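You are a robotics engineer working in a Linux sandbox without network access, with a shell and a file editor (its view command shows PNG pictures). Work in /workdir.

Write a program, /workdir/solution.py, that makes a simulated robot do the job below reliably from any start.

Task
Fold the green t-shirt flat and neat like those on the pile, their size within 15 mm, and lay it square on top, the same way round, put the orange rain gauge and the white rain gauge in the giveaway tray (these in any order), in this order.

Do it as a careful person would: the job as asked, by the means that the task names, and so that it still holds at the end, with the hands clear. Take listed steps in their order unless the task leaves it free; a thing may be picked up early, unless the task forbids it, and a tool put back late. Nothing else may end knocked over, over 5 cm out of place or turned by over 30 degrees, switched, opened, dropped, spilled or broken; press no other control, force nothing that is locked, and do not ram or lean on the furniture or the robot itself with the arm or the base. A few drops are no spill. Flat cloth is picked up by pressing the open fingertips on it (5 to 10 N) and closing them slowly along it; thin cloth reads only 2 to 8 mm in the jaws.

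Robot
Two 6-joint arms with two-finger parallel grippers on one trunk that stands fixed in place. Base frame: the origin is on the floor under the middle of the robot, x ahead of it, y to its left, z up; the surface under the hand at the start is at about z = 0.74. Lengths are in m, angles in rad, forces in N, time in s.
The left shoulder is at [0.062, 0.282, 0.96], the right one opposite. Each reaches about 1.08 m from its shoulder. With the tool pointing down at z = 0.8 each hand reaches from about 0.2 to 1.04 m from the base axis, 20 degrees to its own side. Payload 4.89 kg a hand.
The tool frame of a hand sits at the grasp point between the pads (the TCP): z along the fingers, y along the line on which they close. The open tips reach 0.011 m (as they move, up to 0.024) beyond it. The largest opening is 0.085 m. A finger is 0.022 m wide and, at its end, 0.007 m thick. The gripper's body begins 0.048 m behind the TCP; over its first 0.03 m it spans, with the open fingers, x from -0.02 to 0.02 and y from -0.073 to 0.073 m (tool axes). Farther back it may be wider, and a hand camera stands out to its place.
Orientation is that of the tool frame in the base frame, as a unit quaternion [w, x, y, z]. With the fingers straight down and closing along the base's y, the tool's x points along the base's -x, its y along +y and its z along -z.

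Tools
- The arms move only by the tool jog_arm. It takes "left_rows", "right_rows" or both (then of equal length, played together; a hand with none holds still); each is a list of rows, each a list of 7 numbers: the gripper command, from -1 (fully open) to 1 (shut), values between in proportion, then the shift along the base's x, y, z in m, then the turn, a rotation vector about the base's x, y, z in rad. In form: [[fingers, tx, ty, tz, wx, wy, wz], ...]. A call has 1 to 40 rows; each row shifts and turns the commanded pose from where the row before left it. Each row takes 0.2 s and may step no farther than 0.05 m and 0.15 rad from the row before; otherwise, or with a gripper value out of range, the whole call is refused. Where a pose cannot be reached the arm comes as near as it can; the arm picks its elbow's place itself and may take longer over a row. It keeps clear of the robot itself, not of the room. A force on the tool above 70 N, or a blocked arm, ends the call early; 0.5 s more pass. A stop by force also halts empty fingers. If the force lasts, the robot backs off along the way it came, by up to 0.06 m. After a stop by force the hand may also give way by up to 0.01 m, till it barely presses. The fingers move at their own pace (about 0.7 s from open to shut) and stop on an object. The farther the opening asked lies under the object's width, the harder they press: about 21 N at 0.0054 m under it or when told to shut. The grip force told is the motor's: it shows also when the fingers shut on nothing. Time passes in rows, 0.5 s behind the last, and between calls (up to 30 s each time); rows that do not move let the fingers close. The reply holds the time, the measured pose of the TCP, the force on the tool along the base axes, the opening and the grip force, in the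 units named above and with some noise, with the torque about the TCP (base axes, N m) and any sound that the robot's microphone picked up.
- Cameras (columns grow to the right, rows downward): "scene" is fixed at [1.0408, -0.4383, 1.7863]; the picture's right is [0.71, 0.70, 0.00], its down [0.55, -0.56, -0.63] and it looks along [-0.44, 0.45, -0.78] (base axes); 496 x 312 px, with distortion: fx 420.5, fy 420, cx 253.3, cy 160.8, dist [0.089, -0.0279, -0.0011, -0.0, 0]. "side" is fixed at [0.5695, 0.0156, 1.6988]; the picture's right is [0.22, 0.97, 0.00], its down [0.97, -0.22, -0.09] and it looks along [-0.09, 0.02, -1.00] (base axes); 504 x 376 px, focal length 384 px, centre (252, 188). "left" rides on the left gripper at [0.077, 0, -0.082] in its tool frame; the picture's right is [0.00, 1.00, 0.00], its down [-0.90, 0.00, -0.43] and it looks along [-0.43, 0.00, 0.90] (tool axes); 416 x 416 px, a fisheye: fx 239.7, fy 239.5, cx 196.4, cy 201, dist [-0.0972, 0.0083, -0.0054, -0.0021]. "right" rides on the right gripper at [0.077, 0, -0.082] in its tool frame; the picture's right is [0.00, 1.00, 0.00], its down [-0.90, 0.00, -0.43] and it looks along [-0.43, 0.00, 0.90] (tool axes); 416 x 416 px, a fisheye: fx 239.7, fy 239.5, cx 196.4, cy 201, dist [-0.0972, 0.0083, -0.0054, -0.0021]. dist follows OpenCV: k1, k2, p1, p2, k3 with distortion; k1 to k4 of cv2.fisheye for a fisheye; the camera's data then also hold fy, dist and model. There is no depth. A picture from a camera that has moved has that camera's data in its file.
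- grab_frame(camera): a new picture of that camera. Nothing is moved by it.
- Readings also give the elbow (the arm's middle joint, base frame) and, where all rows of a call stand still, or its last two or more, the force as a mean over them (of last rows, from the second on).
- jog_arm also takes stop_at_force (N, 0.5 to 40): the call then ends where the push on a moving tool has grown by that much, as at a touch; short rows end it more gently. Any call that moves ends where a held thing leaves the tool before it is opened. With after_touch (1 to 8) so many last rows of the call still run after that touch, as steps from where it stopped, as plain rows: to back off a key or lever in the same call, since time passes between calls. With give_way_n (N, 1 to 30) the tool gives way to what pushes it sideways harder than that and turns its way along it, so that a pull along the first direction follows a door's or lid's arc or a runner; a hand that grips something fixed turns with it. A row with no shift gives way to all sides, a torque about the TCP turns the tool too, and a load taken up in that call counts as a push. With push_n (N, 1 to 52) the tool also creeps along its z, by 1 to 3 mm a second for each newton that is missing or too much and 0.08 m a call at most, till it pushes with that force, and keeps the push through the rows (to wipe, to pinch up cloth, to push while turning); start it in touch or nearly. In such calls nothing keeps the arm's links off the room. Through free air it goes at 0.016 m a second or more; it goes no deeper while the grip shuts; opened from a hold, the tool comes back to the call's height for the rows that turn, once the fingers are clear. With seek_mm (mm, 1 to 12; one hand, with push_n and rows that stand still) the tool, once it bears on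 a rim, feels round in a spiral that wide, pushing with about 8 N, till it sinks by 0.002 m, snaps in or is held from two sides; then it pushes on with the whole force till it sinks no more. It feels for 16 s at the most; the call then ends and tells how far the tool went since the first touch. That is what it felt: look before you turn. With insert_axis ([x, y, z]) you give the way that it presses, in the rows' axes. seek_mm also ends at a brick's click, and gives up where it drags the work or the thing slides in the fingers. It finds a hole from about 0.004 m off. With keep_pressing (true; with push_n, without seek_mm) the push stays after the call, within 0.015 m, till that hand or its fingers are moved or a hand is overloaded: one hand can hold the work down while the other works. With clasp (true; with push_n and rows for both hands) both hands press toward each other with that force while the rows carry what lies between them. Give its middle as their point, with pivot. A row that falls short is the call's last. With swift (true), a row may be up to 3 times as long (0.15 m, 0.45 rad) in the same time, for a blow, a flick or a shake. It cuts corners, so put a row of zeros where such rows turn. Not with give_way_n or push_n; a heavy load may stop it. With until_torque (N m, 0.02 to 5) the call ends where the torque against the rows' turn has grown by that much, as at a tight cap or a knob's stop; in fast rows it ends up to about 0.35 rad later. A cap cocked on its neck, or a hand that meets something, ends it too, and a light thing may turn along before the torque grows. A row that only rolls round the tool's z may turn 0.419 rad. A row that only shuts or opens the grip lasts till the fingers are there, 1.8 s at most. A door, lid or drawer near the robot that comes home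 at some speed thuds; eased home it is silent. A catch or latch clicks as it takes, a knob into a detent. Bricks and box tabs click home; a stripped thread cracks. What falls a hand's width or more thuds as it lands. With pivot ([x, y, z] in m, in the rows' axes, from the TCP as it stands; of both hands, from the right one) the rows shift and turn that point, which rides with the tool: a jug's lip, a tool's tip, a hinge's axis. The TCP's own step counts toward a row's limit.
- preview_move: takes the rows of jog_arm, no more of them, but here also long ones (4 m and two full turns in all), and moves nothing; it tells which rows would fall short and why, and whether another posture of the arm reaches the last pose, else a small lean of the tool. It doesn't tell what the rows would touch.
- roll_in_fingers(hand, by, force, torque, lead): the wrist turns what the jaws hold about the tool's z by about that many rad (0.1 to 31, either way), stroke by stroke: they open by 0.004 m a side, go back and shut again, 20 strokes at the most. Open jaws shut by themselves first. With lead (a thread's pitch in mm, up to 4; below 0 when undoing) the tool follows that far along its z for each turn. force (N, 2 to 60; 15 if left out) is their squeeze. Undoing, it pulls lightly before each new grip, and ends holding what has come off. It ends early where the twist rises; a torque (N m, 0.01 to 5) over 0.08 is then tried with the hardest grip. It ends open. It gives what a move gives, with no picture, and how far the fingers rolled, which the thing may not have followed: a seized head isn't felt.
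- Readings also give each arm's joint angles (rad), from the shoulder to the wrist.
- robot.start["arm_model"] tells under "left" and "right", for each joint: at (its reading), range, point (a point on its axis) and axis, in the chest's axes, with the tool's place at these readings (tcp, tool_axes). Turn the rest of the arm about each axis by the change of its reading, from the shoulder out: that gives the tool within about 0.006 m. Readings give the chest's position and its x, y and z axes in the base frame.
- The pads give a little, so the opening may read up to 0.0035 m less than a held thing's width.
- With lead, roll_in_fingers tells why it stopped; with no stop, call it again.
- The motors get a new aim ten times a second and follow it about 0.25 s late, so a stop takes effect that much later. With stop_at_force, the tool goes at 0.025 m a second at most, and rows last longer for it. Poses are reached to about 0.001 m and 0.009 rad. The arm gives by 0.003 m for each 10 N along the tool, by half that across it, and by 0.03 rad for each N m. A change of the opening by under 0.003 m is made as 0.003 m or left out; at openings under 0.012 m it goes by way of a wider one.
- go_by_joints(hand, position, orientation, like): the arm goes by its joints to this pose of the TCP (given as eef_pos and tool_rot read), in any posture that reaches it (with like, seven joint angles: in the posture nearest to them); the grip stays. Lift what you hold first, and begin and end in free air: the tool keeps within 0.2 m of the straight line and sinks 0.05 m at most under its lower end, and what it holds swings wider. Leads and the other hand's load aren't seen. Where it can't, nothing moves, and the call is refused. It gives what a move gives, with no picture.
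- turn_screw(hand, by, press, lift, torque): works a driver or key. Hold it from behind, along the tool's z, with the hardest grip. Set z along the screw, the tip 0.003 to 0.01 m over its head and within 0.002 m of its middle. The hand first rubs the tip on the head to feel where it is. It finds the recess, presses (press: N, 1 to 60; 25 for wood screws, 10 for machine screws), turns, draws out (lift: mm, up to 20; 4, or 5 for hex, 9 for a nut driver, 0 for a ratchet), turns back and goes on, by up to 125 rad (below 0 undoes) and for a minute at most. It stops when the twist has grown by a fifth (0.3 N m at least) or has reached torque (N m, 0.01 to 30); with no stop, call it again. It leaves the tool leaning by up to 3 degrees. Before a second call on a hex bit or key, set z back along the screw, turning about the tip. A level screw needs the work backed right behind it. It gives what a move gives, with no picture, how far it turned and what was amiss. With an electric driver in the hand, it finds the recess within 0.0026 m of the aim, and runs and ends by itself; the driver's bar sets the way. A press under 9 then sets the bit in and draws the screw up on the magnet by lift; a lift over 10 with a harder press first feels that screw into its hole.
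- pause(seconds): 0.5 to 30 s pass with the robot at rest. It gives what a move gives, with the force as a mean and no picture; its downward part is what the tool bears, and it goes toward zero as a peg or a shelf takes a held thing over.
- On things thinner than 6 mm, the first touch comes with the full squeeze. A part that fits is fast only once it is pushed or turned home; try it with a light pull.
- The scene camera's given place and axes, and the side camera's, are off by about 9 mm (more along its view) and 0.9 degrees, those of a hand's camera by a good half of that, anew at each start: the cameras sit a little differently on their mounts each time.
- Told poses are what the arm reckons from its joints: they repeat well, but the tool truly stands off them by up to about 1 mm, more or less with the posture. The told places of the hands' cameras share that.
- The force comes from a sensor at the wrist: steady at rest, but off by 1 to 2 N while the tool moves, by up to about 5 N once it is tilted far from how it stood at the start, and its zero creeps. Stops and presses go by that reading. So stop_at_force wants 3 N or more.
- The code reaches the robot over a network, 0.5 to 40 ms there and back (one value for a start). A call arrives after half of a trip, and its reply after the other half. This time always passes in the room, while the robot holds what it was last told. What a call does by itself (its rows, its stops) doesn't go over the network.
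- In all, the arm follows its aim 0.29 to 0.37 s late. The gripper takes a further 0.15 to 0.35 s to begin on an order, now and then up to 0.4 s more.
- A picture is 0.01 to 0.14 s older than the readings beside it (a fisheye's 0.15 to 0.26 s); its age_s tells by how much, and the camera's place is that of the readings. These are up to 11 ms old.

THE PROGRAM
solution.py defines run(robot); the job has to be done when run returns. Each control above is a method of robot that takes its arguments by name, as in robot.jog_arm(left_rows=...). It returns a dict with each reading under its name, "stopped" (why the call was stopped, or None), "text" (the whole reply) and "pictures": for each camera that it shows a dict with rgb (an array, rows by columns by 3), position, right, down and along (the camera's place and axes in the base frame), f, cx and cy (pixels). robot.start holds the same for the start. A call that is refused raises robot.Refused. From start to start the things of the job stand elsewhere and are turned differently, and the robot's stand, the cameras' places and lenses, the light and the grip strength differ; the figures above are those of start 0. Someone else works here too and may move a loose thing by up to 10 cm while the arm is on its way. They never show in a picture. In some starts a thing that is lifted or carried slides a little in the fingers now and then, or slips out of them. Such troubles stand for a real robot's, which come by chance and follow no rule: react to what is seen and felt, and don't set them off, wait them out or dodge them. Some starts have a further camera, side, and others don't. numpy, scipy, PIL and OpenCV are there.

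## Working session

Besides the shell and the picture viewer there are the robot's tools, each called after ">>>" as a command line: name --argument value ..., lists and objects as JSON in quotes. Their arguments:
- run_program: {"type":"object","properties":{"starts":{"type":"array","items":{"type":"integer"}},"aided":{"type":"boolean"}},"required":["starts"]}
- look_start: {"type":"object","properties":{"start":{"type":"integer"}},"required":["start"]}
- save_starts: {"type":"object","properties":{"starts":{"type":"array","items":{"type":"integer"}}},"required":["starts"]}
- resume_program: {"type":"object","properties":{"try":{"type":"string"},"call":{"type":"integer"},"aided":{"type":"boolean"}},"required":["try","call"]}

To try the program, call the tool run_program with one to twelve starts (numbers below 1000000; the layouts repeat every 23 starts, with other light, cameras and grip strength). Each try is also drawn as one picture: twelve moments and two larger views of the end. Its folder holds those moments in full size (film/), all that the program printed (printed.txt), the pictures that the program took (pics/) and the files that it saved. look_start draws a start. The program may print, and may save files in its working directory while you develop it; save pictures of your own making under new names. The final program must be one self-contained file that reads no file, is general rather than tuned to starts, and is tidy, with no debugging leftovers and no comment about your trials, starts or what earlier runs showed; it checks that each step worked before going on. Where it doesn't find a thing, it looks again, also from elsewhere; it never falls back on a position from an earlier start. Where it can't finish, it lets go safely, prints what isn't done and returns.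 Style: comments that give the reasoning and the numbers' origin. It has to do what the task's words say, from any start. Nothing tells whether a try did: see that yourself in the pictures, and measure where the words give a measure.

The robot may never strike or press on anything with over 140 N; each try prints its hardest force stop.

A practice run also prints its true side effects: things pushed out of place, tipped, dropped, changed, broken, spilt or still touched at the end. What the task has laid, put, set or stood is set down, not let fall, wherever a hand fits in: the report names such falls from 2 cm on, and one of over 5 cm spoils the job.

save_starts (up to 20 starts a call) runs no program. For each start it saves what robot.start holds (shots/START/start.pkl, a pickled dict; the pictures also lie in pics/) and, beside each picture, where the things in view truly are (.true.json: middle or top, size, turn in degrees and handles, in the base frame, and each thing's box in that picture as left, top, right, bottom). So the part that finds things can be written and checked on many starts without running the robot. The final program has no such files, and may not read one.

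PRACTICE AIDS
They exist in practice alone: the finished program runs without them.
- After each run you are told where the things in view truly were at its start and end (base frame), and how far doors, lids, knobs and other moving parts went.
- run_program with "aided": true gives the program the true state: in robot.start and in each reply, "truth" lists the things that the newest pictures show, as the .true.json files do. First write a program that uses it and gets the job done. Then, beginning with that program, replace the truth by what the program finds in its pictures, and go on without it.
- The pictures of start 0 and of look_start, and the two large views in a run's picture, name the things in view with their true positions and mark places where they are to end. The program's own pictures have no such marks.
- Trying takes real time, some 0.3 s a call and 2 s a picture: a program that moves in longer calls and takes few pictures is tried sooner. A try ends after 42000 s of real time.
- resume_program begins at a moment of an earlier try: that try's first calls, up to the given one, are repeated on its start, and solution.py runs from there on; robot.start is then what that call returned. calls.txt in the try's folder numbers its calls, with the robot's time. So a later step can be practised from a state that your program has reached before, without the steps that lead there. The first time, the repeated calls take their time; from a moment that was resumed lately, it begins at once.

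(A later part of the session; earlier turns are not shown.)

```bash
cd /workdir && cat src/c_arms.py src/d_things.py
```

```text
# ---------------------------------------------------------------------------------------------------------
# Moving the arms

ROW_TIME = 0.2
STILL = {"time": 0.4}  # the arm follows 0.37 s late, and a picture is up to 0.26 s old
PLY = 0.0015  # jaws that read less than this are empty


class Arms:
    def __init__(self, robot):
        self.robot, self.state = robot, robot.start
        self.opening = {h: robot.start[h + "_grip_width"] for h in HANDS}
        self.mount = {h: np.zeros(6) for h in HANDS}
        self.holding, self.left_over = set(), ()

    def pose(self, hand):
        w, x, y, z = self.state[hand + "_tool_rot"]
        rotation = Rotation.from_quat([x, y, z, w])
        fingers = rotation.apply(UP)
        lean = np.arccos(np.clip(-fingers[2], -1, 1)) * direction(cx(fingers))
        yaw = -(rotation_of(pose(0j, 0, 0, lean)).inv() * rotation).as_rotvec()[2]
        joints, place = self.state[hand + "_joint angles"], np.array(self.state[hand + "_eef_pos"])
        near = SIDE[hand] * (joints[6] - joints[0])
        return pose(cx(place), place[2], near + wrap(yaw - near), lean)

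    def width(self, hand):
        return self.state[hand + "_grip_width"]

    def play(self, *steps, speed=0.24, **options):
        """Steps are dicts: a pose under a hand's name, an opening under "left_grip" or "right_grip",
        and a "speed" or a least "time". Returns why the arms stopped early, or None."""
        if not in_reach(*steps):
            raise Setback("a pose is out of reach")
        hands = [h for h in HANDS if any(h in step or h + "_grip" in step for step in steps)]
        now, opening = {h: self.pose(h) for h in hands}, self.opening
        rows, asked = {h: [] for h in hands}, []
        stretch = 3 if options.get("swift") else 1
        for number, step in enumerate(steps):
            goal = {h: step.get(h, now[h]) for h in hands}
            opening = {h: step.get(h + "_grip", opening[h]) for h in HANDS}
            pace = min(step.get("speed", speed) * ROW_TIME, 0.049 * stretch)
            count = int(np.ceil(max([1, step.get("time", 0) / ROW_TIME - 1e-6]
                                    + [np.linalg.norm((goal[h] - now[h])[:3]) / pace for h in hands]
                                    + [np.linalg.norm((goal[h] - now[h])[3:]) / (0.13 * stretch) for h in hands])))
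            for h in hands:
                between = np.linspace(now[h], goal[h], count + 1)
                rows[h] += [[np.clip(1 - 2 * opening[h] / MAX_OPENING, -1, 1), *(b - a)[:3],
                             *(rotation_of(b) * rotation_of(a).inv()).as_rotvec()] for a, b in zip(between, between[1:])]
            asked += [(number, opening)] * count
            now = goal
        for first in range(0, len(asked), 40):
            self.state = self.robot.jog_arm(**{h + "_rows": np.array(rows[h][first:first + 40]).tolist() for h in hands},
                                            **options)
            row = re.search(r"row (\d+)", self.state["stopped"] or "")
            number, self.opening = asked[min(first + (int(row.group(1)) if row else 40), len(asked)) - 1]
            if self.state["stopped"]:
                self.left_over = steps[number:]
                return self.state["stopped"]
        # An arm that would meet the other one, or cannot reach, halts without a word.
        if any(np.linalg.norm((self.pose(h) - now[h])[:3]) > 0.025 for h in hands):
            return "an arm fell short"
        return None

    def move(self, *steps, **options):
        """Play steps to their end. Something that only shifts in the jaws can be reported as lost, so the
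        opening decides whether it is."""
        for _ in range(4):
            stopped = self.play(*steps, **options)
            if any(self.width(h) < PLY for h in self.holding):
                raise Setback("the load slipped out of the fingers")
            if not stopped:
                return
            if "left the tool" not in stopped:
                break
            steps = self.left_over
        raise Setback(stopped)

    def touches(self, *steps):
        """Play steps slowly; whether they ended at a touch."""
        return self.play(*steps, stop_at_force=3) is not None

    def travel(self, goals, *then, **grips):
        """Hands go to their goals, together or one after the other, whichever keeps them farthest apart."""
        if not in_reach(goals):
            raise Setback("a pose is out of reach")
        now = {h: self.pose(h) for h in HANDS}
        plans = [[goals]] + [[{h: goals[h]}, goals] for h in goals if len(goals) == 2]
        steps = max(plans, key=lambda plan: min(least_gap([now] + [{**now, **step} for step in plan]), 0.05))
        self.move(*[{**step, **grips, "speed": 0.55} for step in steps], *then, swift=True)

    def raised(self, hand, dz):
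        p = self.pose(hand)
        return leaned(hand, cx(p), p[2] + dz, p[3], cx(p[4:]))

    def picture(self, hand):
        cam = dict(self.robot.grab_frame(camera=hand)["pictures"][hand])
        cam.update({key: np.array(cam[key], float) for key in ("position", *AXES)})
        return remounted(cam, self.mount[hand])

    def view(self, hand, point, z, **others):
        """The picture of a hand whose open fingers aim at a point of the table from about that height."""
        self.travel({hand: leaned(hand, point, TABLE, beyond=z - TABLE), **others}, STILL, **{hand + "_grip": MAX_OPENING})
        return self.picture(hand)

    def calibrate(self, hand, point, z, find):
        """Learn a camera's mount error by looking at one mark from all round. find(cam, point) gives the mark's
        place at height z, or None. Returns the place, or None if the mark did not hold still or was hidden."""
        out, cams = outward(hand, point), []
        # Yaw and lean relative to the arm, the camera's distance, and where in the picture the mark is to lie.
        for yaw, lean, distance, right, down in (
                (1.7, 0.7, 0.45, 0, 0), (1.7, 0.3, 0.25, 0, -0.4), (0, 0.35, 0.4, 0.6, -0.2), (0, 0.3 + 0.5j, 0.3, 0, -0.2),
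                (0, 0.7, 0.35, 0, -0.75), (0, 0.3 - 0.5j, 0.3, 0, -0.2), (0, 0.35, 0.4, -0.6, -0.2),
                (-1.7, 0.3, 0.25, 0, -0.4), (-1.7, 0.7, 0.45, 0, 0)):
            p = pose(point, z, out + yaw, lean * turned(out))
            ray = np.array([-0.43 - 0.9 * down, right, 0.9 - 0.43 * down])
            p[:3] -= rotation_of(p).apply(np.array([0.077, 0, -0.082]) + distance * ray / np.linalg.norm(ray))
            p[2] = max(p[2], TABLE + 0.17)
            if reachable(hand, p):
                # A picture from where the arm has halted serves as well.
                with suppress(Setback):
                    self.travel({hand: p}, STILL)
                cams.append(self.picture(hand))
        error, mark = np.zeros(6), xyz(point, z)
        for _ in range(2):
            seen = [(cam, find(remounted(cam, error), cx(mark))) for cam in cams]
            sightings = [(cam, project(remounted(cam, error), xyz(found, mark[2]))) for cam, found in seen if found]
            if len(sightings) < 5:
                return None
            error, mark, misfit = fit_mount(sightings, mark)
        if misfit > 1.5:
            return None
        self.mount[hand] = self.mount[hand] + error
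        return cx(mark)
# ---------------------------------------------------------------------------------------------------------
# The table

class Table:
    """The table's near edge and left end, and the part of it on which the shirt is worked."""

    def __init__(self, arms):
        self.arms = arms
        cams = self.overview(0.48, 1.25)
        # The table is brighter than the floor. The robot's own beam makes such an edge too, but nearer.
        xs = np.arange(0.14, 0.8, 0.003)
        jumps = sum(brightness_steps(cam, 1j * np.linspace(-0.5, 0.3, 81), 1, xs) for cam in cams)
        self.near = xs[(jumps == ndimage.maximum_filter1d(jumps, 9)) & (jumps > 0.5 * jumps.max())].max()
        self.cams = self.overview(self.near + 0.33, 1.2)
        ys, line = np.arange(0.3, 1.0, 0.003), self.near + np.linspace(0.03, 0.5, 48)
        jumps_left = sum(np.abs(brightness_steps(cam, line, 1j, ys)) for cam in (cams[0], self.cams[0]))
        self.left = ys[np.argmax(jumps_left)]
        if min(jumps.max(), jumps_left.max()) < 0.03:
            raise Setback("the table's edges are not to be seen")
        self.far = self.near + 0.55  # boxes stand behind this
        # Things are set aside from this corner on; nearer than 0.29 they would be under the left arm's base.
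        self.corner = complex(max(self.near, 0.29), self.left)

    def overview(self, x, z):
        self.arms.travel({h: leaned(h, complex(x, y), z) for h, y in zip(HANDS, (0.25, -0.45))}, STILL)
        return [self.arms.picture(h) for h in HANDS]

    def grid(self, right, left, step):
        return Grid(complex(self.near - 0.05, right), complex(self.far, left), step)

    def lookouts(self, hand, last):
        """Places to look from: where the thing was last seen, then others across that hand's side of the table."""
        ys = self.left - np.array([0.35, 0.6, 0.1]) if hand == "left" else (-0.55, -0.3, -0.8, -0.05)
        return [last] * (last is not None) + [complex(self.near + dx, y) for y in ys for dx in (0.2, 0.38)]

    def rest(self, hand):
        """Where a hand waits, out of the other one's way and view."""
        y = max(self.left - 0.15, 0.42) if hand == "left" else -0.45
        return pose(complex(np.clip(self.near + 0.2, 0.5, 0.75), y), 1.04)


# ---------------------------------------------------------------------------------------------------------
# The gauges and the tray: the left hand's work

GAUGE_GRIP = TABLE + 0.08
# Places for a foot in the tray, from its middle: two that are clear of the walls and of each other, and the corners.
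SLOTS = np.array([0.037, -0.037, 0.046 + 0.03j, 0.046 - 0.03j, -0.046 + 0.03j, -0.046 - 0.03j])


class Giveaways:
    def __init__(self, arms, table, cloth):
        self.arms, self.table, self.cloth = arms, table, cloth
        self.area = table.grid(table.left - 0.8, table.left + 0.03, 0.004)
        self.places = {colour: find_gauge(table.cams[0], colour, self.area.points) for colour in GAUGES}
        self.tray, self.home, self.load = find_tray(table.cams[0], self.area), None, {}

    def locate_gauge(self, colour):
        """Whatever is sighted from afar is confirmed from close by, or from the side if something stands before it."""
        for lookout in self.table.lookouts("left", self.places[colour]):
            place = lookout
            # From a little in front of the gauge its foot shows under the mouth.
            for offset in (-0.05, -0.05, 0.03 - 0.11j):
                seen = find_gauge(self.arms.view("left", place + offset, 1.0), colour, self.area.points)
                if seen and abs(seen - place) < 0.03:
                    self.places[colour] = seen
                    return seen
                place = seen or place
                if place == lookout:
                    break
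        raise Setback(f"the {colour} gauge is not to be seen standing")

    def locate_tray(self):
        for lookout in self.table.lookouts("left", self.tray and self.tray[0]):
            for _ in range(2):
                # Only from right above is the tray's outline that of its rim.
                cam = self.arms.view("left", lookout + 0.06, 1.02)
                tray = find_tray(cam, around(lookout, 0.3, 0.002))
                if tray is None:
                    break
                if abs(tray[0] - lookout) < 0.04:
                    self.tray, self.load = tray, tray_load(cam, *tray)
                    self.places.update({colour: points.mean() for colour, points in self.load.items()})
                    return tray
                lookout = tray[0]
        raise Setback("the tray is not to be seen")

    def calibrate(self):
        for colour in GAUGES * 2:
            def find(cam, near):
                return find_gauge(cam, colour, around(near, 0.03, 0.003).points)
            if self.arms.calibrate("left", self.locate_gauge(colour), TABLE + FOOT_TOP, find):
                return
        raise Setback("the left camera could not be aligned")

    def others(self, moved):
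        return [place for colour, place in self.places.items() if colour != moved and place]

    def obstacles(self, moved):
        """Points on everything but the thing that is moved; a gauge counts wide enough to keep the fingers off it."""
        points = [self.cloth] + [place + 0.035 * np.r_[0, turned(np.arange(0, 6.2, 0.4))] for place in self.others(moved)]
        if moved != "tray":
            points.append(self.area.points[inside(self.area.points, *self.tray, TRAY_SIZE)])
        return cKDTree(vec(np.concatenate(points)))

    def route(self, start, goals, obstacles, clearance):
        """The best way along the table to one of the goals, with one bend: (bend, goal)."""
        if len(goals) == 0:
            raise Setback("there is no free place to go to")
        bends = self.area.points[::8, ::8].ravel()
        bends = bends[(bends.real > self.table.near + 0.05) & (bends.real < self.table.far - clearance)
                      & (bends.imag < self.table.left - 0.05) & (np.abs(bends - cx(BASE["left"])) < 0.92)]
        shares, best = np.linspace(0, 1, 25)[:, None], []
        for goal in goals:
            via = np.append(bends, (start + goal) / 2)
            points = np.vstack([start + shares * (via - start), via + shares * (goal - via)])
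            crowding = np.maximum(clearance - obstacles.query(vec(points))[0], 0)
            costs = np.abs(via - start) + np.abs(goal - via) + 100 * crowding.max(0) + 10 * crowding.sum(0)
            best.append((costs.min(), via[np.argmin(costs)], goal))
        return min(best, key=lambda route: route[0])[1:]

    def hand_room(self, p, moved):
        """The room between the hand in that pose and the gauges that stay."""
        tubes = [[*xyz(place, GAUGE_GRIP), 0.022] for place in self.others(moved)]
        return gap(limbs("left", p), np.array(tubes)) if tubes else 1.0

    def gauge_grip(self, colour, path, long_way):
        """Yaws at each point of a path, and the lean, with which the hand can carry a gauge along it. The lean is
        about the closing line and stays the same, so the pads lie along the tube and the gauge stays upright.
        In the tray the fingers close across it, since the other gauge is beside them along it."""
        options = []
        for first in np.arange(-1.6, 1.7, 0.4):
            for last in [first, 0] if long_way is None else [np.angle(long_way), np.angle(-long_way)]:
                yaws = np.linspace(first, last, len(path))
                for lean in (0, 0.15, 0.3, 0.45):
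                    poses = [pose(point, GAUGE_GRIP, yaw, lean * turned(yaw)) for point, yaw in zip(path, yaws)]
                    if all(reachable("left", shifted(p, dz=dz)) for p in poses for dz in (0, 0.07)):
                        across = min((abs(place - path[0] - side * 0.04j * turned(first))
                                      for place in self.others(colour) for side in (1, -1)), default=1)
                        options.append((abs(first) + abs(last) + 5 * lean + 100 * max(0.065 - across, 0), poses))
                        break
        if not options:
            raise Setback(f"the {colour} gauge is out of reach")
        return min(options, key=lambda option: option[0])[1]

    def carry_gauge(self, colour, goals, slot=None):
        """Carry a gauge just above the table, where a slip does no harm, to one of the goals; from there it is
        lifted over the tray's wall if it has a slot to go to."""
        arms, place = self.arms, self.locate_gauge(colour)
        for _ in range(4):
            path = [place, *self.route(place, goals, self.obstacles(colour), 0.036)] + [slot] * (slot is not None)
            poses = self.gauge_grip(colour, path, slot and self.tray[1])
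            over = shifted(poses[0], dz=0.07)
            arms.travel({"left": leaned("left", place, 0.96, over[3], cx(over[4:]))}, {"left": over}, STILL, left_grip=0.075)
            # A last look from close by, in case the gauge was moved meanwhile.
            seen = find_gauge(arms.picture("left"), colour, around(place, 0.15, 0.004).points) or self.locate_gauge(colour)
            place, moved = seen, abs(seen - place) > 0.005
            self.places[colour] = place
            if not moved:
                break
        if moved or arms.touches({"left": shifted(poses[0], place - path[0])}):
            raise Setback(f"the fingers did not get round the {colour} gauge")
        arms.move({"left_grip": 0})
        if not 0.03 < arms.width("left") < 0.05:
            raise Setback(f"the fingers missed the {colour} gauge")
        arms.holding.add("left")
        low = [{"left": shifted(p, dz=0.008)} for p in poses[:3]]
        high = [{"left": shifted(p, dz=TRAY_RIM - TABLE + 0.011)} for p in poses]
        self.places[colour] = None
        arms.move(*low, *(high[2:] if slot else ()), speed=0.2)
        arms.touches({"left": shifted(poses[-1], dz=-0.002)})
        if arms.pose("left")[2] > GAUGE_GRIP + 0.032:
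            arms.move(*high[::-1], speed=0.2)
            raise Setback(f"the {colour} gauge came down on the tray's wall")
        self.let_go()
        self.places[colour] = path[-1]

    def let_go(self):
        """Set down what is still held, open, and go up."""
        arms = self.arms
        if "left" in arms.holding and arms.width("left") > 0.03 and arms.pose("left")[2] > GAUGE_GRIP + 0.005:
            arms.touches({"left": shifted(arms.pose("left"), dz=GAUGE_GRIP - 0.002 - arms.pose("left")[2])})
        arms.holding.clear()
        arms.play({"left_grip": min(arms.width("left") + 0.033, MAX_OPENING)})
        arms.play({"left": arms.raised("left", max(0.95 - arms.pose("left")[2], 0))})

    def until(self, done, step, failure):
        """Repeat a step until a look shows that it is done."""
        for tries_left in range(7, -1, -1):
            try:
                if done():
                    return
                if tries_left:
                    step()
            except Setback as setback:
                print("Once more:", setback)
                self.let_go()
        raise Setback(failure)

    def slide_tray(self, goal, goal_way):
        """Pinch a wall and slide the tray. Its home is where it is first taken from."""
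        arms, (middle, way) = self.arms, self.tray
        turn = np.angle((goal_way / way) ** 2) / 2
        path = [middle, *self.route(middle, [goal], self.obstacles("tray"), 0.1)]
        options = []
        for wall in (TRAY_SIZE.real / 2 - 0.002) * np.array([1, -1, 0.81j, -0.81j]):
            for yaw in (np.angle(1j * wall * way), np.angle(-1j * wall * way)):
                poses = [pose(point + wall * way * turned(k * turn), TRAY_RIM - 0.002, yaw + k * turn)
                         for point, k in zip(path, (0, 1, 1))]
                if all(reachable("left", shifted(p, dz=dz)) for p in poses for dz in (0, 0.08)):
                    # Pulled by its leading wall, the tray follows without twisting in the fingers.
                    room = min(self.hand_room(p, "tray") for p in poses)
                    options.append((0.2 * abs(yaw) - direction(wall * way / (goal - middle)).real
                                    + 100 * max(0.025 - room, 0), poses))
        if not options:
            raise Setback("the tray is out of reach")
        poses = min(options, key=lambda option: option[0])[1]
        arms.travel({"left": leaned("left", cx(poses[0]), 0.95, poses[0][3])}, {"left": shifted(poses[0], dz=0.04)},
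                    left_grip=0.035)
        if arms.touches({"left": poses[0]}):
            raise Setback("the fingers did not get round the tray's wall")
        arms.holding.add("left")
        arms.move({"left_grip": 0})
        self.home = self.home or self.tray
        arms.move(*[{"left": shifted(p, dz=0.001)} for p in poses[1:]], {"left": poses[2]}, speed=0.2)
        self.tray = goal, goal_way
        self.let_go()

    def tray_at(self, goal, goal_way):
        middle, way = self.locate_tray()
        return abs(middle - goal) < 0.015 and abs(np.angle((way / goal_way) ** 2)) < 0.3

    def set_aside(self):
        """Gauges and tray go to the table's left end, the tray in the near corner."""
        self.calibrate()
        self.locate_tray()
        spots = self.table.corner - 0.045j + np.array([0.23, 0.305, 0.38])
        for colour in sorted(GAUGES, key=lambda colour: -self.locate_gauge(colour).imag):
            def free():
                return [s for s in spots if self.obstacles(colour).query(vec(s))[0] > 0.03][:1]
            self.until(lambda: np.abs(self.locate_gauge(colour) - spots).min() < 0.02,
                       lambda: self.carry_gauge(colour, free()), f"the {colour} gauge could not be set aside")
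        goal = self.table.corner + 0.085 - 0.065j, 1j ** round(np.angle(self.tray[1]) / (np.pi / 2))
        self.until(lambda: self.tray_at(*goal), lambda: self.slide_tray(*goal), "the tray could not be set aside")
        self.cloth = self.cloth[:0]

    def restore_tray(self):
        if self.home:
            for colour in GAUGES:
                with suppress(Setback):
                    self.locate_gauge(colour)
            self.until(lambda: self.tray_at(*self.home), lambda: self.slide_tray(*self.home),
                       "the tray is not back in its place")

    def put_in_tray(self, colour):
        """Into a free slot; of two, into the one that the other gauge will not have to pass."""
        middle, way = self.tray

        def worth(slot):
            room = min((np.abs(points - middle - way * slot).min() for points in self.load.values()), default=1)
            return min(room, 0.03), not slot.imag, sum(abs(middle + way * slot - place) for place in self.others(colour))
        slot = max(SLOTS, key=worth)
        # Before the tray's wall, with 14 mm to spare for the foot.
        gates = middle + way * np.array([slot.real + 0.103j, slot.real - 0.103j, 0.118 * np.sign(slot.real)])
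        self.carry_gauge(colour, gates[gates.real > self.table.near + 0.03], middle + way * slot)

    def fill_tray(self):
        """Each look into the tray tells what is still missing; after a setback the other gauge has its turn."""
        turns = cycle(GAUGES)

        def full():
            self.locate_tray()
            return len(self.load) == len(GAUGES)
        self.until(full, lambda: self.put_in_tray(next(colour for colour in turns if colour not in self.load)),
                   "not both gauges are in the tray")
```

```bash
cd /workdir && cat src/e_pile.py src/g_run.py; cat tmp/tb.py
```

```text
# ---------------------------------------------------------------------------------------------------------
# The pile: the right hand's work

PILE_SIZE, PILE_TOP = 0.244 + 0.215j, TABLE + 0.062
# The drop on the pile's top shirt: its place and way in the pile's own axes, and its height.
PILE_MARK = -0.027 + 0.005j, turned(0.023), PILE_TOP - 0.007
# By the way of a push in the pile's own axes: the slant of the side that is pushed (the shirts taper toward their
# folded end), and how far the fingers may lean. A lean keeps the hand off the new shirt on top, but the thin edge
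# on the right slips under a leaning fingertip.
PUSHES = {1: (0, [0.3]), -1: (0, [0.3]), 1j: (-0.06, [0.12]), -1j: (0.08, [0.45, 0.38, 0.3])}


def push_pose(point, way, face, opening, nearer):
    """Fingertips just above the table, against the pile's lowest shirt, so that the others ride on it; None if out
    of reach. Shut fingers may lean along the side too, and so reach farther."""
    slant, leans = PUSHES[face]
    way = way * turned(slant)
    # The camera is turned away from the pile, except at its far side, where the wrist's roll would not suffice.
    yaw = np.angle(-way if face == -1 else way)
    out = 1j * np.sign(((point - cx(BASE["right"])) / way).imag)
    for lean in leans if opening else leans[-1] + out * np.arange(0, 0.85, 0.05):
        tips = pose(point - nearer * out * way, TABLE + 0.0015 + 0.011 * abs(lean), yaw, lean * way)
        p = advanced(tips, -(OPEN_TIPS if opening else TIPS))
        if reachable("right", p, 0.2):
            return p
    return None


def plan_push(start, goal, face):
    """A push from one (middle, way) of the pile toward another, in one of the pile's own four directions: the steps
    from above down to the pile, along an arc and back up, the opening, and where the pile then lies; or None."""
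    middle, way = start
    error, turn = (goal[0] - middle) / way / face, np.angle(goal[1] / way)
    aside = np.angle(error) - turn / 2
    length = abs(error) if abs(aside) < 0.6 else min(error.real, (error / turned(turn)).real)
    if length < 0.01:
        return None
    # The fingers' friction takes the pile 0.15 rad sideways, and as they are 0.09 apart they steer it round a bend
    # of 0.3 m. A long way is gone by halves, which together can make an S.
    drift = np.clip(aside, -0.15, 0.15)
    if length > 0.17:
        length, turn = length / 2, turn / 2 + 2 * (aside - drift)
    turn, count = np.clip(turn, -length / 0.3, length / 0.3), int(np.ceil(length / 0.03))
    normals = way * face * turned(turn * np.arange(count + 1) / count)
    path = middle + np.r_[0, np.cumsum(normals[1:] + normals[:-1]) / 2 * turned(drift) * length / count]
    # The push passes the pile's middle at the bend's curvature times its squared radius of friction (0.1 m).
    depth = (PILE_SIZE.imag if face.imag else PILE_SIZE.real) / 2 + 0.004
    contacts = path - normals * (depth + 1j * np.clip(0.01 * turn / length + depth * drift, -0.03, 0.03))
    # One point of contact does not steer, so shut fingers push only a little way between two looks.
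    for opening, nearer, most in ((MAX_OPENING, 0, count), (MAX_OPENING, 0.025, count), (0, 0, min(count, 3))):
        def off(k, distance=0.0):
            return push_pose(contacts[k] - distance * normals[k], normals[k], face, opening, nearer)
        for last in range(most, 0, -1) if off(0, 0.028) is not None else ():
            poses = [off(0, 0.028), *map(off, range(last + 1)), off(last, 0.028)]
            if all(p is not None for p in poses):
                over = [leaned("right", cx(p), 0.93, p[3], cx(p[4:])) for p in (poses[0], poses[-1])]
                steps = [{"right": p} for p in (over[0], *poses, over[1])]
                if in_reach(*steps):
                    return steps, opening, (path[last], normals[last] / face)
    return None


def next_push(start, goal):
    error = (goal[0] - start[0]) / start[1]
    faces = sorted(PUSHES, key=lambda face: -(error / face).real) if abs(error) > 0.016 else []
    return next(filter(None, (plan_push(start, goal, face) for face in faces)), None)


def can_push(start, goal):
    for _ in range(6):
        start = (next_push(start, goal) or [start])[-1]
    return abs(goal[0] - start[0]) < 0.017 and abs(np.angle(goal[1] / start[1])) < 0.1


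class Pile:
    def __init__(self, arms, table):
        self.arms, self.table, self.mark, self.home = arms, table, PILE_MARK, None
        self.search(table.cams[1])

        def find(cam, near):
            return (find_drop(cam, near, self.mark[2]) or [None])[0]
        if not any(arms.calibrate("right", self.locate(), self.mark[2], find) for _ in range(3)):
            raise Setback("the right camera could not be aligned")
        self.locate()

    def search(self, cam):
        """The pile is the green rectangle of its size round a drop."""
        grid = self.table.grid(-1.1, 0.1, 0.002)
        for lookout in self.table.lookouts("right", None):
            view = colours(cam, grid.points, self.mark[2])
            cloth = ndimage.binary_fill_holes(green(view))
            for drop in sorted(drops(grid, view), key=lambda drop: drop[0].imag):
                self.place_by(drop)
                if cloth[inside(grid.points, self.middle, self.way, 0.9 * PILE_SIZE)].mean() > 0.85:
                    return
            cam = self.arms.view("right", lookout, 1.2)
        raise Setback("the pile is not to be seen")

    def place_by(self, drop):
        self.way = drop[1] / self.mark[1]
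        self.middle = drop[0] - self.way * self.mark[0]

    def picture(self):
        return self.arms.view("right", self.middle + 0.04, 1.06)

    def locate(self):
        """Find the pile from right above; returns the place of its drop."""
        for _ in range(3):
            cam, guess = self.picture(), self.middle + self.way * self.mark[0]
            drop = find_drop(cam, guess, self.mark[2])
            if drop is None:
                self.search(cam)
                continue
            self.place_by(drop)
            if abs(drop[0] - guess) < 0.04:
                return drop[0]
        raise Setback("the pile is not to be seen")

    def hides(self, cam, points):
        """Which points of the table lie behind the pile in a picture."""
        eye, height = cx(cam["position"]), cam["position"][2] - TABLE
        return np.any([inside(points + (eye - points) * rise / height, self.middle, self.way, PILE_SIZE + 0.04 + 0.04j)
                       for rise in (0, 0.03, 0.06)], 0)

    def push_to(self, goal):
        """Push and look till the pile lies there. Its home is where it is first pushed from."""
        self.locate()
        self.home = self.home or (self.middle, self.way)
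        for _ in range(10):
            push = next_push((self.middle, self.way), goal)
            if push is None:
                break
            steps, opening, end = push
            try:
                self.arms.travel(*steps[:2], right_grip=opening)
                self.arms.play({**steps[2], "speed": 0.08}, *steps[3:-2], speed=0.15)
                self.middle, self.way = end
                self.arms.move(*steps[-2:])
            except Setback as setback:
                print("Once more:", setback)
                self.arms.move({"right": self.arms.raised("right", 0.15)})
            self.locate()

    def push_home(self):
        if self.home:
            self.push_to(self.home)
            if abs(self.home[0] - self.middle) > 0.04 or abs(np.angle(self.home[1] / self.way)) > 0.45:
                raise Setback("the pile is not back in its place")
# ---------------------------------------------------------------------------------------------------------

def run(robot):
    arms, undone = Arms(robot), []

    def attempt(step):
        try:
            step()
            return True
        except (Setback, robot.Refused) as setback:
            undone.append(str(setback))
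            return False

    try:
        table = Table(arms)
        pile = Pile(arms, table)
        shirt = Shirt(arms, table, pile)
        heap = shirt.look(pile.middle + 0.35j)
        arms.travel({"right": table.rest("right")})
        giveaways = Giveaways(arms, table, heap.line)
    except (Setback, robot.Refused) as setback:
        print("Nothing is done:", setback)
        return

    def fold():
        flaw = shirt.fold_onto_pile()
        if flaw:
            undone.append("the shirt is on the pile, but " + flaw)

    folded = attempt(giveaways.set_aside) and attempt(fold)
    if arms.holding:
        attempt(shirt.put_down)
    attempt(pile.push_home)
    attempt(lambda: arms.travel({"right": table.rest("right")}))
    attempt(giveaways.restore_tray)
    if folded:
        attempt(giveaways.fill_tray)
    else:
        undone.append("the shirt is not on the pile, so the gauges were not put in the tray")
    attempt(lambda: arms.travel({h: table.rest(h) for h in HANDS}))
    print("Not done: " + "; ".join(undone) if undone else "The shirt is on the pile and both gauges are in the tray.")
import sys,glob,os; sys.path.insert(0,'/workdir/tmp')
from r467 import *
from dry import EDGE
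def steps(cam,line,way,d,q,ab=False):
    light=np.log(colours(cam,line+way*d[:,None],TABLE).mean(-1)+20); s=ndimage.gaussian_filter1d(light,1.5,axis=0,order=1)
    return np.quantile(ndimage.maximum_filter1d(np.abs(s) if ab else s,3,axis=0),q,axis=1)
R=[];seen=set()
for D in sorted(glob.glob('/workdir/runs/0*_start*')):
    S=int(D.split('start')[-1].split('_')[0]); f=[D+'/pics/'+n for n in('002_left.png','003_right.png','005_left.png')]
    if S in seen or not all(map(os.path.exists,f)): continue
    cams=list(map(load,f))
    if abs(tool(cams[0])[2]-1.25)>0.01: continue
    seen.add(S); near,left=EDGE[S%23]; xs=np.arange(0.14,0.8,0.003); r=[S,near]
    for cam,y in zip(cams,(0.1,-0.35)):
        j=steps(cam,1j*(y+np.linspace(-0.3,0.3,61)),1,xs,0.15); t=np.abs(xs-near)<0.025
        r+=[j[t].max(),xs[t][j[t].argmax()]-near,j[xs>near+0.03].max()]
    ys,line=np.arange(0.3,1.0,0.003),near+np.linspace(0.03,0.5,48); t=np.abs(ys-left)<0.025
    j=sum(np.abs(brightness_steps(c,line,1j,ys)) for c in(cams[0],cams[2])); r+=[j[t].max(),j[~t].max(),ys[~t][j[~t].argmax()]-left]
    R.append(r)
R=np.array(R); print(len(R)); print('min',R.min(0)); print('max',R.max(0)); print(R[np.argsort(R[:,8]/R[:,9])[:6]]); print(R[np.argsort(np.minimum(R[:,2],R[:,5]))[:4]]); print(R[np.argsort(R[:,8])[:4]])
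```

```bash
cd /workdir && cat src/f_shirt.py
```

```text
# ---------------------------------------------------------------------------------------------------------
# The shirt

FOLD = -0.234  # the fold across the middle comes out 5 mm below the pinches, at half the shirt's length
# Where the laid shirt stands up, in the pile's own axes, and the yaw that puts both fingertips on it: the side folds,
# the sleeves beneath the chest, the rear right corner and the collar's two points.
PATS = ((0.03 - 0.088j, 1.57), (-0.06 - 0.088j, 1.57), (-0.06 + 0.088j, 1.57), (0.04 + 0.06j, 1.57), (0.03, 1.57),
        (0, 0), (-0.105 - 0.064j, 0), (0.09 + 0.075j, 0.72), (0.08 - 0.048j, 1.33))


def laying_steps(hold, half, pile, pile_way):
    """The carry to the pile and the Z that is laid on it. Hung from its left fold line, the halved shirt is drawn
    across the pile to the right, which lays down the right sleeve and side; going back lays the body over them,
    and the left sleeve and side trail beneath the hands. Moves are taut, so the hands' path sets both edges."""
    fold, way, length = half
    # A little stretch keeps the held line from sagging.
    span = hold.line + 0.008 * direction(hold.line)
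    own, left = span / way, 1j * pile_way
    middle = pile + pile_way * (((hold.middle - fold) / way).real - length / 2)

    def over(across, height, slope, tilt=0.0, lean=0.0, ahead=0.005):
        # A pinch that is a little farther out on the cloth has to be farther along the cloth's slope too.
        line = pile_way * complex(own.real, own.imag * np.cos(slope))
        # While the cloth hangs free its folded end is held lower (tilt), or that edge would curl up;
        # what is laid down meanwhile lands a little toward that end, unless the hands are ahead.
        return hold.at(middle + across * left + (ahead - tilt * height) * pile_way, line * np.cos(tilt) * turned(tilt),
                       PILE_TOP + height, abs(span) * np.sin(tilt) - own.imag * np.sin(slope), -lean * left)
    lifted = hold.middle - 0.2j * way, span, PILE_TOP + 0.39
    beside = middle + 0.2 * left - 0.05 * pile_way, own * pile_way, lifted[2]
    carry = [hold.at(hold.middle - 0.03j * way, span, TABLE + 0.08), hold.at(*lifted, 0.03),
             *hold.swung(lifted, beside, 0.04), over(0.197, 0.32, 1.57, 0.17)]
    there = [over(0.077, 0.26, 1.7, 0.17), over(-0.003, 0.2, 1.9, 0.085), over(-0.06, 0.17, 2), over(-0.168, 0.185, 2)]
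    back = [over(-0.1, 0.14, 1.57), over(-0.045, 0.085, 0.9, lean=0.3, ahead=0.003),
            over(0.037, 0.047, 0.3, lean=0.55, ahead=0.001), over(0.081, 0.022, 0, lean=0.55, ahead=0.001)]
    return carry, there, back


class Shirt:
    def __init__(self, arms, table, pile):
        self.arms, self.table, self.pile = arms, table, pile
        # The middle of the work: within both arms' reach, between the pile and the things set aside.
        self.spot = complex(min(table.near + 0.25, 0.84), np.clip(0, pile.middle.imag + 0.47, table.left - 0.48))
        self.grid = Grid(complex(table.near - 0.08, self.spot.imag - 0.6), complex(table.near + 0.68, self.spot.imag + 0.48),
                         0.0015)
        self.seen = None

    # Looking

    def shape(self, cam):
        view = colours(cam, self.grid.points, TABLE + 0.004)
        found = blobs(cloth_mask(view) & ~self.pile.hides(cam, self.grid.points), 0.01 / self.grid.step ** 2)
        if not found:
            raise Setback("the shirt is not to be seen")
        return Shape(self.grid, view, found[0])

    def look(self, point=None):
        """The shirt in the right hand's picture; if it is not well inside that, it is looked at from over it."""
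        places = self.table.lookouts("right", self.spot if point is None else point)
        for _ in range(len(places)):
            point = places.pop(0)
            cam = self.arms.view("right", point, 1.13, left=self.table.rest("left"))
            try:
                self.seen = self.shape(cam)
            except Setback:
                continue
            if abs(self.seen.middle + 0.02 - point) < 0.07:
                return self.seen
            places.insert(0, self.seen.middle + 0.02)
        raise Setback("the shirt is not to be seen")

    # Holding

    def pinch(self, poses, opening=0.045):
        """Press the tips on the cloth (the arm's give makes that about 8 N) and close them along it."""
        if poses is None:
            raise Setback("there is no way to reach the cloth there")
        for deeper in (0, 0.002):
            def above(dz):
                return {h: shifted(p, dz=dz - deeper) for h, p in poses.items()}
            self.arms.travel(above(0.08), above(0.018), {**above(0), "time": 0.4}, {h + "_grip": 0 for h in poses},
                             **{h + "_grip": opening for h in poses})
            if all(self.arms.width(h) > PLY for h in poses):
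                self.arms.holding.update(poses)
                return poses
            self.release(poses)
        raise Setback("the fingers found no cloth")

    def tip_pinch(self, hand, tip, inward, surface=TABLE, turn=0.0):
        return plan_pinch({hand: (tip + 0.017 * inward, 1j * inward)}, surface, turn,
                          standing=self.arms.pose(HANDS[hand == "left"]))

    def release(self, hands=HANDS, opening=0.038):
        """Open, and draw the fingers back along themselves, which leaves the pinched fold where it lies."""
        self.arms.holding.difference_update(hands)
        drawn = {h: advanced(self.arms.pose(h), -0.035) for h in hands}
        back, up = ({h: leaned(h, cx(p), p[2] + dz, p[3], cx(p[4:])) for h, p in drawn.items()} for dz in (0, 0.05))
        self.arms.move({h + "_grip": opening for h in hands}, {**back, "speed": 0.175}, {**up, "speed": 0.4}, swift=True)

    def put_down(self, depth=0.56):
        """After a setback the free hands stand aside, and cloth that is still held, hanging that deep, is trailed
        down on the table. Its lowest point, which is a free corner, then lies to the left."""
        arms = self.arms
        holders = [h for h in HANDS if h in arms.holding and arms.width(h) > PLY][-1:]
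        arms.holding.clear()
        free = [h for h in HANDS if h not in holders]
        arms.play({h + "_grip": 0.05 for h in free})
        for hand in free + holders:
            p = arms.pose(hand)
            arms.play({hand: shifted(p, 0.03 * direction(self.spot - cx(p)), 0.07)})
        # One arm may be in the other's way, so the first has a second turn.
        for hand in free[1:] + free:
            arms.play({hand: self.table.rest(hand)}, speed=0.5, swift=True)
        for hand in holders:
            end = complex(self.spot.real - 0.04, max(self.spot.imag - 0.15, self.pile.middle.imag + 0.2))
            start = complex(end.real, min(end.imag + 0.3, self.table.left - 0.25))
            arms.play(*[{hand: nearly_over(hand, start, z)} for z in (1.3, TABLE + depth)], STILL,
                      {hand: leaned(hand, end, TABLE + 0.04)}, speed=0.3, swift=True)
            self.release([hand])

    def hang(self, hold, middle, line, z, way, tilt=0.0, first=0.1):
        """Lift the cloth to hang there, or as little farther that way as the arms need to reach; returns where."""
        middle = hold.nearest(way, middle, line, z, tilt)
        raised = (hold.middle + 0.2 * (middle - hold.middle), hold.line * turned(0.1 * turn_between(hold.line, line)),
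                  TABLE + first)
        self.arms.move(hold.at(*raised), *hold.swung(raised, (middle, line, z), tilt), {"time": 0.2}, speed=0.3, swift=True)
        return middle

    def drag_down(self, hold, start, goal, line, depth, tilt=0.0, turn=0.0, lean=0.0):
        """Lower hanging cloth at 45 degrees or flatter, so that it lies down taut behind the hands. Fingers that
        lean back lay the pinched fold down flat."""
        way, last = direction(goal - start), line * turned(turn)
        goal = hold.nearest(-way, goal, last, TABLE + 0.012, lean=-lean * way)
        self.arms.move(hold.at(start, line, TABLE + min(depth, abs(goal - start) + abs(last - line) / 2 - 0.02), tilt),
                       hold.at(goal - 0.07 * way, last, TABLE + 0.052, lean=-lean * way),
                       {**hold.at(goal, last, TABLE + 0.012, lean=-lean * way), "speed": 0.12})

    # Spreading

    def free_tip(self, shirt, attempt):
        """The tip to hang the shirt from. The sleeve to the left of the print is best: the shirt then lands face up."""
        mark = shirt.lettering()
        sleeves = shirt.sleeve_tip([1 if shirt.shows_print else -1]), shirt.sleeve_tip()
        outer = shirt.line[shirt.line.imag > shirt.middle.imag] - shirt.middle
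        tips = ([shirt.tip(1j * mark[1])] if mark else []) + [sleeve[1:] for sleeve in sleeves if sleeve[0] < 0.007]
        tips += [shirt.tip(direction(outer[np.argmax(np.abs(outer))])), shirt.tip(1), shirt.tip(-1j), shirt.tip(-1)]
        tips = [tip for tip in tips if tip[0].real > self.table.near + 0.01 and any(self.tip_pinch(h, *tip) for h in HANDS)]
        if not tips:
            raise Setback("no part of the shirt is within reach")
        return tips[attempt % len(tips)]

    def lay_by_diagonal(self, tip, inward):
        """Hung from one corner, the shirt's lowest point is the opposite one. Laid down by these two, it shows a third.
        The left hand keeps its corner. Returns the shirt as it then lies."""
        arms, spot = self.arms, self.spot
        if self.tip_pinch("right", tip, inward) is None:
            arms.travel({"right": self.table.rest("right")})
            self.pinch(self.tip_pinch("left", tip, inward))
            self.put_down()
            tip, inward = self.look().tip(-1j)
        self.pinch(self.tip_pinch("right", tip, inward))

        def right(y, z):
            return {"right": nearly_over("right", spot - 0.02 + 1j * y, z)}
        # The diagonal is 0.55 long: the shirt hangs clear, and is then trailed down with its tail toward the left hand.
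        arms.move({"right": arms.raised("right", 0.08)}, {**right(0.1, 1.36), "speed": 0.4}, {"time": 0.6},
                  right(0, 1.25), right(-0.26, 1.165),
                  {**right(-0.4, 0.98), "left": leaned("left", spot + 0.03 + 0.08j, TABLE, beyond=0.36)},
                  STILL, speed=0.3, swift=True)
        tip, inward = self.shape(arms.picture("left")).tip(1j)
        if tip.imag < spot.imag - 0.14:
            raise Setback("the shirt hung short, so it was not held by a corner")
        self.pinch(self.tip_pinch("left", tip, inward))
        hold = Hold({h: pose(cx(arms.pose(h)), TABLE) for h in HANDS})
        start = self.hang(hold, spot - 0.15 - 0.05j, 0.42j, 1.117, -1)
        arms.move(STILL, hold.at(start, 0.42j, 1.057), {**hold.at(start + 0.33, 0.42j, TABLE + 0.027), "speed": 0.25})
        self.release(["right"])
        # The left hand leans out of the view.
        p = arms.pose("left")
        arms.move({"left": leaned("left", cx(p), p[2], 0, -0.4j)}, swift=True)
        return self.shape(arms.view("right", spot - 0.05 - 0.1j, 1.17))

    def shake_out(self, tip, inward):
        """Held by a sleeve and the hem's corner on the same side, the shirt falls open. It is laid by one diagonal
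        after another till that sleeve lies free beside the left hand with the print up."""
        arms, spot = self.arms, self.spot
        for _ in range(4):
            shirt = self.lay_by_diagonal(tip, inward)
            misfit, tip, inward = shirt.sleeve_tip()
            if misfit < 0.012 and shirt.shows_print and tip.imag > spot.imag - 0.05:
                break
            if misfit > 0.008:
                tip, inward = shirt.tip(-1)
            self.release(["left"])
            arms.travel({"left": self.table.rest("left")})
        else:
            raise Setback("no free sleeve shows beside the hem")
        hem = arms.pose("left")
        sleeve = self.pinch(self.tip_pinch("right", tip, inward, turn=turn_between(cx(hem) - tip, 1j)))
        hold = Hold({"left": hem, **sleeve}, corners=True)
        span, z, tilt = 0.335, TABLE + 0.507, 0.04
        start = self.hang(hold, spot + 0.33 - 0.01j, 0.28j, z, -1, tilt)
        if arms.touches(hold.at(start, 1j * span, z, tilt)):
            span = abs(cx(arms.pose("left") - arms.pose("right"))) - 0.025
        # The line from the sleeve's tip to the hem's corner slants by 0.28 against the side seam.
        goal = complex(max(start.real - 0.55, self.table.near - 0.01), spot.imag + 0.04)
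        self.drag_down(hold, start, goal, 1j * span, 0.497, tilt, -0.28)
        self.release()

    def hem_pinch(self, shirt):
        """Poses at both corners of an open shirt's straight hem, or None. Which hand takes which corner decides
        the face that comes up. The open shirt covers 0.17 square metres, a doubled one under 0.125."""
        misfit, origin, way = shirt.match(HEM_PIECE)
        left, right = (shirt.tip(way * (1j * side - 1), origin + way * mirrored(HEM_CORNER, side))[0]
                       + way * (0.022 - 0.02j * side) for side in ((1, -1) if shirt.shows_print else (-1, 1)))
        if misfit > 0.0105 or shirt.area < 0.125 or min(left.real, right.real) < self.table.near + 0.01:
            return None
        return plan_pinch({"left": (left, way), "right": (right, way)}, turn=turn_between(left - right, 1j))

    def lay_by_hem(self, poses):
        """Hung from its hem the shirt sheds every fold. It is drawn toward the robot, on a far table till the hem
        hangs over the edge."""
        hold = Hold(self.pinch(poses), corners=True)
        line = 1j * min(abs(hold.line) + 0.005, 0.32)
        start = self.hang(hold, self.spot + 0.32, line, TABLE + 0.5, -1)
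        self.drag_down(hold, start, start - min(0.52, start.real - self.table.near + 0.09), line, 0.455)
        self.release()

    # Folding

    def middle_pinch(self, shirt):
        """Poses for the fold across the middle; None unless the shirt lies face up at its full width there.
        Each pinch is measured from the lettering and, where that shows, from the armpit on its side."""
        mark = shirt.lettering()
        if mark is None:
            return None
        middle, way = mark
        targets = {}
        for hand in HANDS:
            out = SIDE[hand] * 1j * way
            armpit = shirt.notch(middle + HALF_CHEST * out)
            off = 0 if armpit is None else ((armpit - middle) / way).real
            point = middle + way * (FOLD - LETTERING + off / 2)
            half = shirt.reach(point, out)
            if abs(off) > 0.02 or abs(half - HALF_CHEST + 0.004) > 0.022 or shirt.reach(point, -way) < 0.1:
                return None
            targets[hand] = point + out * (half - 0.02), way
        # On a far table the pinches move inward to stay on the table and within reach.
        for inset in (0, 0.015, 0.03):
            moved = {h: (point - SIDE[h] * 1j * way * inset, way) for h, (point, _) in targets.items()}
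            poses = plan_pinch(moved, turn=turn_between(1j * way, 1))
            if poses and min(point.real for point, _ in moved.values()) > self.table.near + 0.012:
                return poses
        return None

    def fold_half(self, poses):
        """Pinched at both ends of a line and lifted, cloth hangs folded along it, and the fold is straight
        because it is taut. Drawn toward the hem's side, the lower half ends underneath; a slide of 0.12 beyond
        the hanging length pulls it flat."""
        hold = Hold(self.pinch(poses, 0.04))
        span, near = abs(hold.line), self.table.near
        # On a far table the fold lies farther left, for the left arm's reach and to leave room for the pile;
        # on a near one the right hand has to stay clear of the left shoulder.
        x = np.clip(near + 0.24, 0.51, 0.82)
        fold = complex(x, min(self.spot.imag + 0.12 + 1.5 * max(near - 0.43, 0), 0.31 * x, self.table.left - 0.26))
        start = self.hang(hold, fold - 0.35j, span, TABLE + 0.28, 1j, first=0.2)
        self.drag_down(hold, start, fold, span, 0.23, lean=0.5)
        self.release(opening=0.03)

    def halved(self, shirt):
        """Middle of the fold, way to the collar and length of a shirt that is well folded in half, else None."""
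        mark = shirt.lettering()
        # Smooth cloth is shaded by up to 0.02, a little more where sleeves lie beneath it; a crease doubles that.
        if mark is None or shirt.creases(mark) > 0.025:
            return None
        fold, out, bow = shirt.edge(mark[0], -mark[1], 0.11)
        # The collar's points make the length, or the hem where it shows beyond the sloping shoulders.
        length = max(shirt.reach(fold + 1j * out * across, -out) for across in (-0.1, -0.058, 0.058, 0.1))
        if abs(fold - mark[0]) > 0.06 or bow > 0.01 or abs(np.angle(-out / mark[1])) > 0.07:
            return None
        return (fold, -out, length) if abs(length - PILE_SIZE.real) < 0.011 else None

    def halve(self):
        """Look, do the step that fits what is seen, and look again, till the shirt lies folded in half."""
        since_shake, stuck, before = [], 0, None
        for _ in range(14):
            shirt = self.look(None if before else self.seen.middle + 0.02)
            if self.halved(shirt):
                return
            # A step that has left the shirt as it was is not tried in the same way again.
            same = before is not None and abs(shirt.middle - before.middle) < 0.01 and abs(shirt.area - before.area) < 0.002
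            stuck, before = (stuck + 1) * same, shirt
            try:
                middle = since_shake.count("half") < 2 and self.middle_pinch(shirt)
                hem = not middle and since_shake.count("hem") < 2 and self.hem_pinch(shirt)
                if middle:
                    since_shake.append("half")
                    self.fold_half(middle)
                elif hem:
                    since_shake.append("hem")
                    self.lay_by_hem(hem)
                else:
                    since_shake.clear()
                    self.shake_out(*self.free_tip(shirt, stuck))
            except Setback as setback:
                print("Once more:", setback)
                self.put_down()
        raise Setback("the shirt would not fold in half")

    def side_pinch(self, half):
        """Poses on the left fold line of the halved shirt, near the fold and on the shoulder."""
        fold, way, length = half
        # That line is half the pile's width from the middle, less 2 mm by which the fold spreads when it is patted.
        points = [fold + way * complex(along, PILE_SIZE.imag / 2 - 0.002) for along in (0.014, length - 0.045)]
        poses = plan_pinch({h: (point, 1j * way) for h, point in zip(HANDS, points)}, TABLE + 2 * PLY,
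                           np.angle(1 / way), -0.35j)
        if poses is None:
            raise Setback("the halved shirt is out of reach")
        return poses

    def can_lay(self, poses, half, middle, way, clearance):
        steps = sum(laying_steps(Hold(poses), half, middle, way), [])
        return in_reach(*steps) and least_gap(steps, 2) > clearance

    def fetch_pile(self, poses, half):
        """Push the pile to where both hands reach all over it: not far, and best along a plain arc."""
        pile, near, goals = self.pile, self.table.near, []
        start = pile.middle, pile.way
        for x, y, way in product(np.arange(max(near + 0.14, 0.46), near + 0.42, 0.02),
                                 np.arange(self.seen.line.imag.min() - 0.15, pile.middle.imag - 0.05, -0.02),
                                 turned(np.arange(-0.4, 0.15, 0.1))):
            chord, turn = complex(x, y) - pile.middle, np.angle(way / pile.way)
            drift = np.angle(chord / (1j * pile.way)) - turn / 2
            # The left hand has to get to the right of the pile's near end.
            stretch = abs(complex(x, y) - way * (0.11 + 0.2j) - cx(BASE["left"]))
            if stretch < 1.08 and abs(turn) < min(abs(chord) / 0.35 + 0.05, 0.8):
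                strain = 3 * max(stretch - 1.02, 0) + 2 * max(x - 0.83, 0)
                goals.append((abs(chord) * (1 + 0.5 * abs(drift)) + 0.1 * abs(turn) + strain, complex(x, y), way))
        for _, *goal in sorted(goals, key=lambda goal: goal[0]):
            # The pile may end a good centimetre short of its goal.
            if (all(self.can_lay(poses, half, goal[0] - short, goal[1], CLEARANCE) for short in (0.02j, 0))
                    and can_push(start, goal) and can_push(goal, pile.home or start)):
                pile.push_to(goal)
                return
        raise Setback("there is no place at which both hands reach the pile")

    def lay_on_pile(self):
        self.pile.locate()
        for _ in range(4):
            half = self.halved(self.seen)
            if half is None:
                raise Setback("the halved shirt was disturbed")
            poses = self.side_pinch(half)
            if self.can_lay(poses, half, self.pile.middle, self.pile.way, CLEARANCE - 0.005):
                break
            self.fetch_pile(poses, half)
            self.look(self.seen.middle + 0.02)
        else:
            raise Setback("the pile does not come within reach")
        # Only a wide pinch gathers the lower half as well as the upper one, so that both hang equally taut.
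        carry, there, back = laying_steps(Hold(self.pinch(poses, 0.056)), half, self.pile.middle, self.pile.way)
        self.arms.move(*carry, STILL, speed=0.3, swift=True)
        self.arms.move(*there, speed=0.2)
        self.arms.move(*back[:-1], {**back[-1], "speed": 0.09}, speed=0.15)
        self.release(opening=0.03)
        self.arms.travel({"left": self.table.rest("left")})

    def pat_down(self):
        """Folds stand up as loose rolls till open fingertips have pressed them."""
        arms, pile = self.arms, self.pile
        for spot, yaw in PATS:
            def over(height):
                return {"right": leaned("right", pile.middle + pile.way * spot, PILE_TOP + height,
                                        np.angle(pile.way) + yaw, beyond=OPEN_TIPS)}
            arms.travel(over(0.09), over(0.048), right_grip=0.055)
            arms.play(over(0.005), stop_at_force=18)
            arms.move(over(0.09))

    def flaw(self):
        """What is amiss with the shirt on the pile, or None; the pile is from now on known by the shirt's drop."""
        pile, z = self.pile, PILE_TOP + 0.02
        cam, grid = pile.picture(), around(pile.middle, 0.24, 0.001)
        view = colours(cam, grid.points, z)
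        drop = min(drops(grid, view), key=lambda drop: abs(drop[0] - pile.middle), default=None)
        if drop is None:
            return "its print is covered"
        pile.mark = (drop[0] - pile.middle) / pile.way, drop[1] / pile.way, z
        stack = Shape(grid, view, blobs(cloth_mask(view), 1)[0])
        mark = stack.lettering()
        if mark is None or stack.creases(mark) > 0.033:
            return "it is creased"
        if abs(np.angle(mark[1] / pile.way)) > 0.12 or abs(pile.mark[0] + 0.026) > 0.02:
            return "it does not lie square"
        # From this near the pile looks a tenth smaller, so the outline is the new shirt's own. Its rounded edges
        # lie 0.01 lower than its print, and are traced half a millimetre inside.
        eye, height = cx(cam["position"]), cam["position"][2] - z
        outline = stack.line + (stack.line - eye) * 0.01 / height
        if not inside(outline, pile.middle, pile.way, PILE_SIZE + 0.03 + 0.03j).all():
            return "it sticks out"
        size = np.ptp(vec(outline / pile.way), axis=0) + grid.step
        print("The folded shirt measures {:.3f} by {:.3f} m.".format(*size))
        return "it is not of the pile's size" if np.abs(size - vec(PILE_SIZE)).max() > 0.015 else None

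    def take_off_pile(self):
        """Whatever of the shirt is on the pile goes back on the table."""
        pile, overhang = self.pile, None
        with suppress(Setback):
            overhang = self.tip_pinch("right", *self.shape(pile.picture()).tip(1j))
        try:
            # Taken by its right side, the folded shirt lets its left sleeve hang free.
            self.pinch(overhang or self.tip_pinch("right", pile.middle - (0.02 + 0.07j) * pile.way, pile.way,
                                                  PILE_TOP + 3 * PLY))
        except Setback as setback:
            print("Once more:", setback)
        self.put_down(0.56 if overhang else 0.38)
        pile.mark = PILE_MARK

    def fold_onto_pile(self):
        """Returns what is still amiss after the last attempt, or None."""
        for attempts_left in (2, 1, 0):
            self.halve()
            try:
                self.lay_on_pile()
                self.pat_down()
                flaw = self.flaw()
            except Setback as setback:
                flaw = str(setback)
                self.put_down()
            if flaw is None or not attempts_left and self.pile.mark is not PILE_MARK:
                return flaw
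            print("Once more:", flaw)
            self.take_off_pile()
            self.pile.push_home()
        raise Setback("the shirt is not folded on the pile")
```

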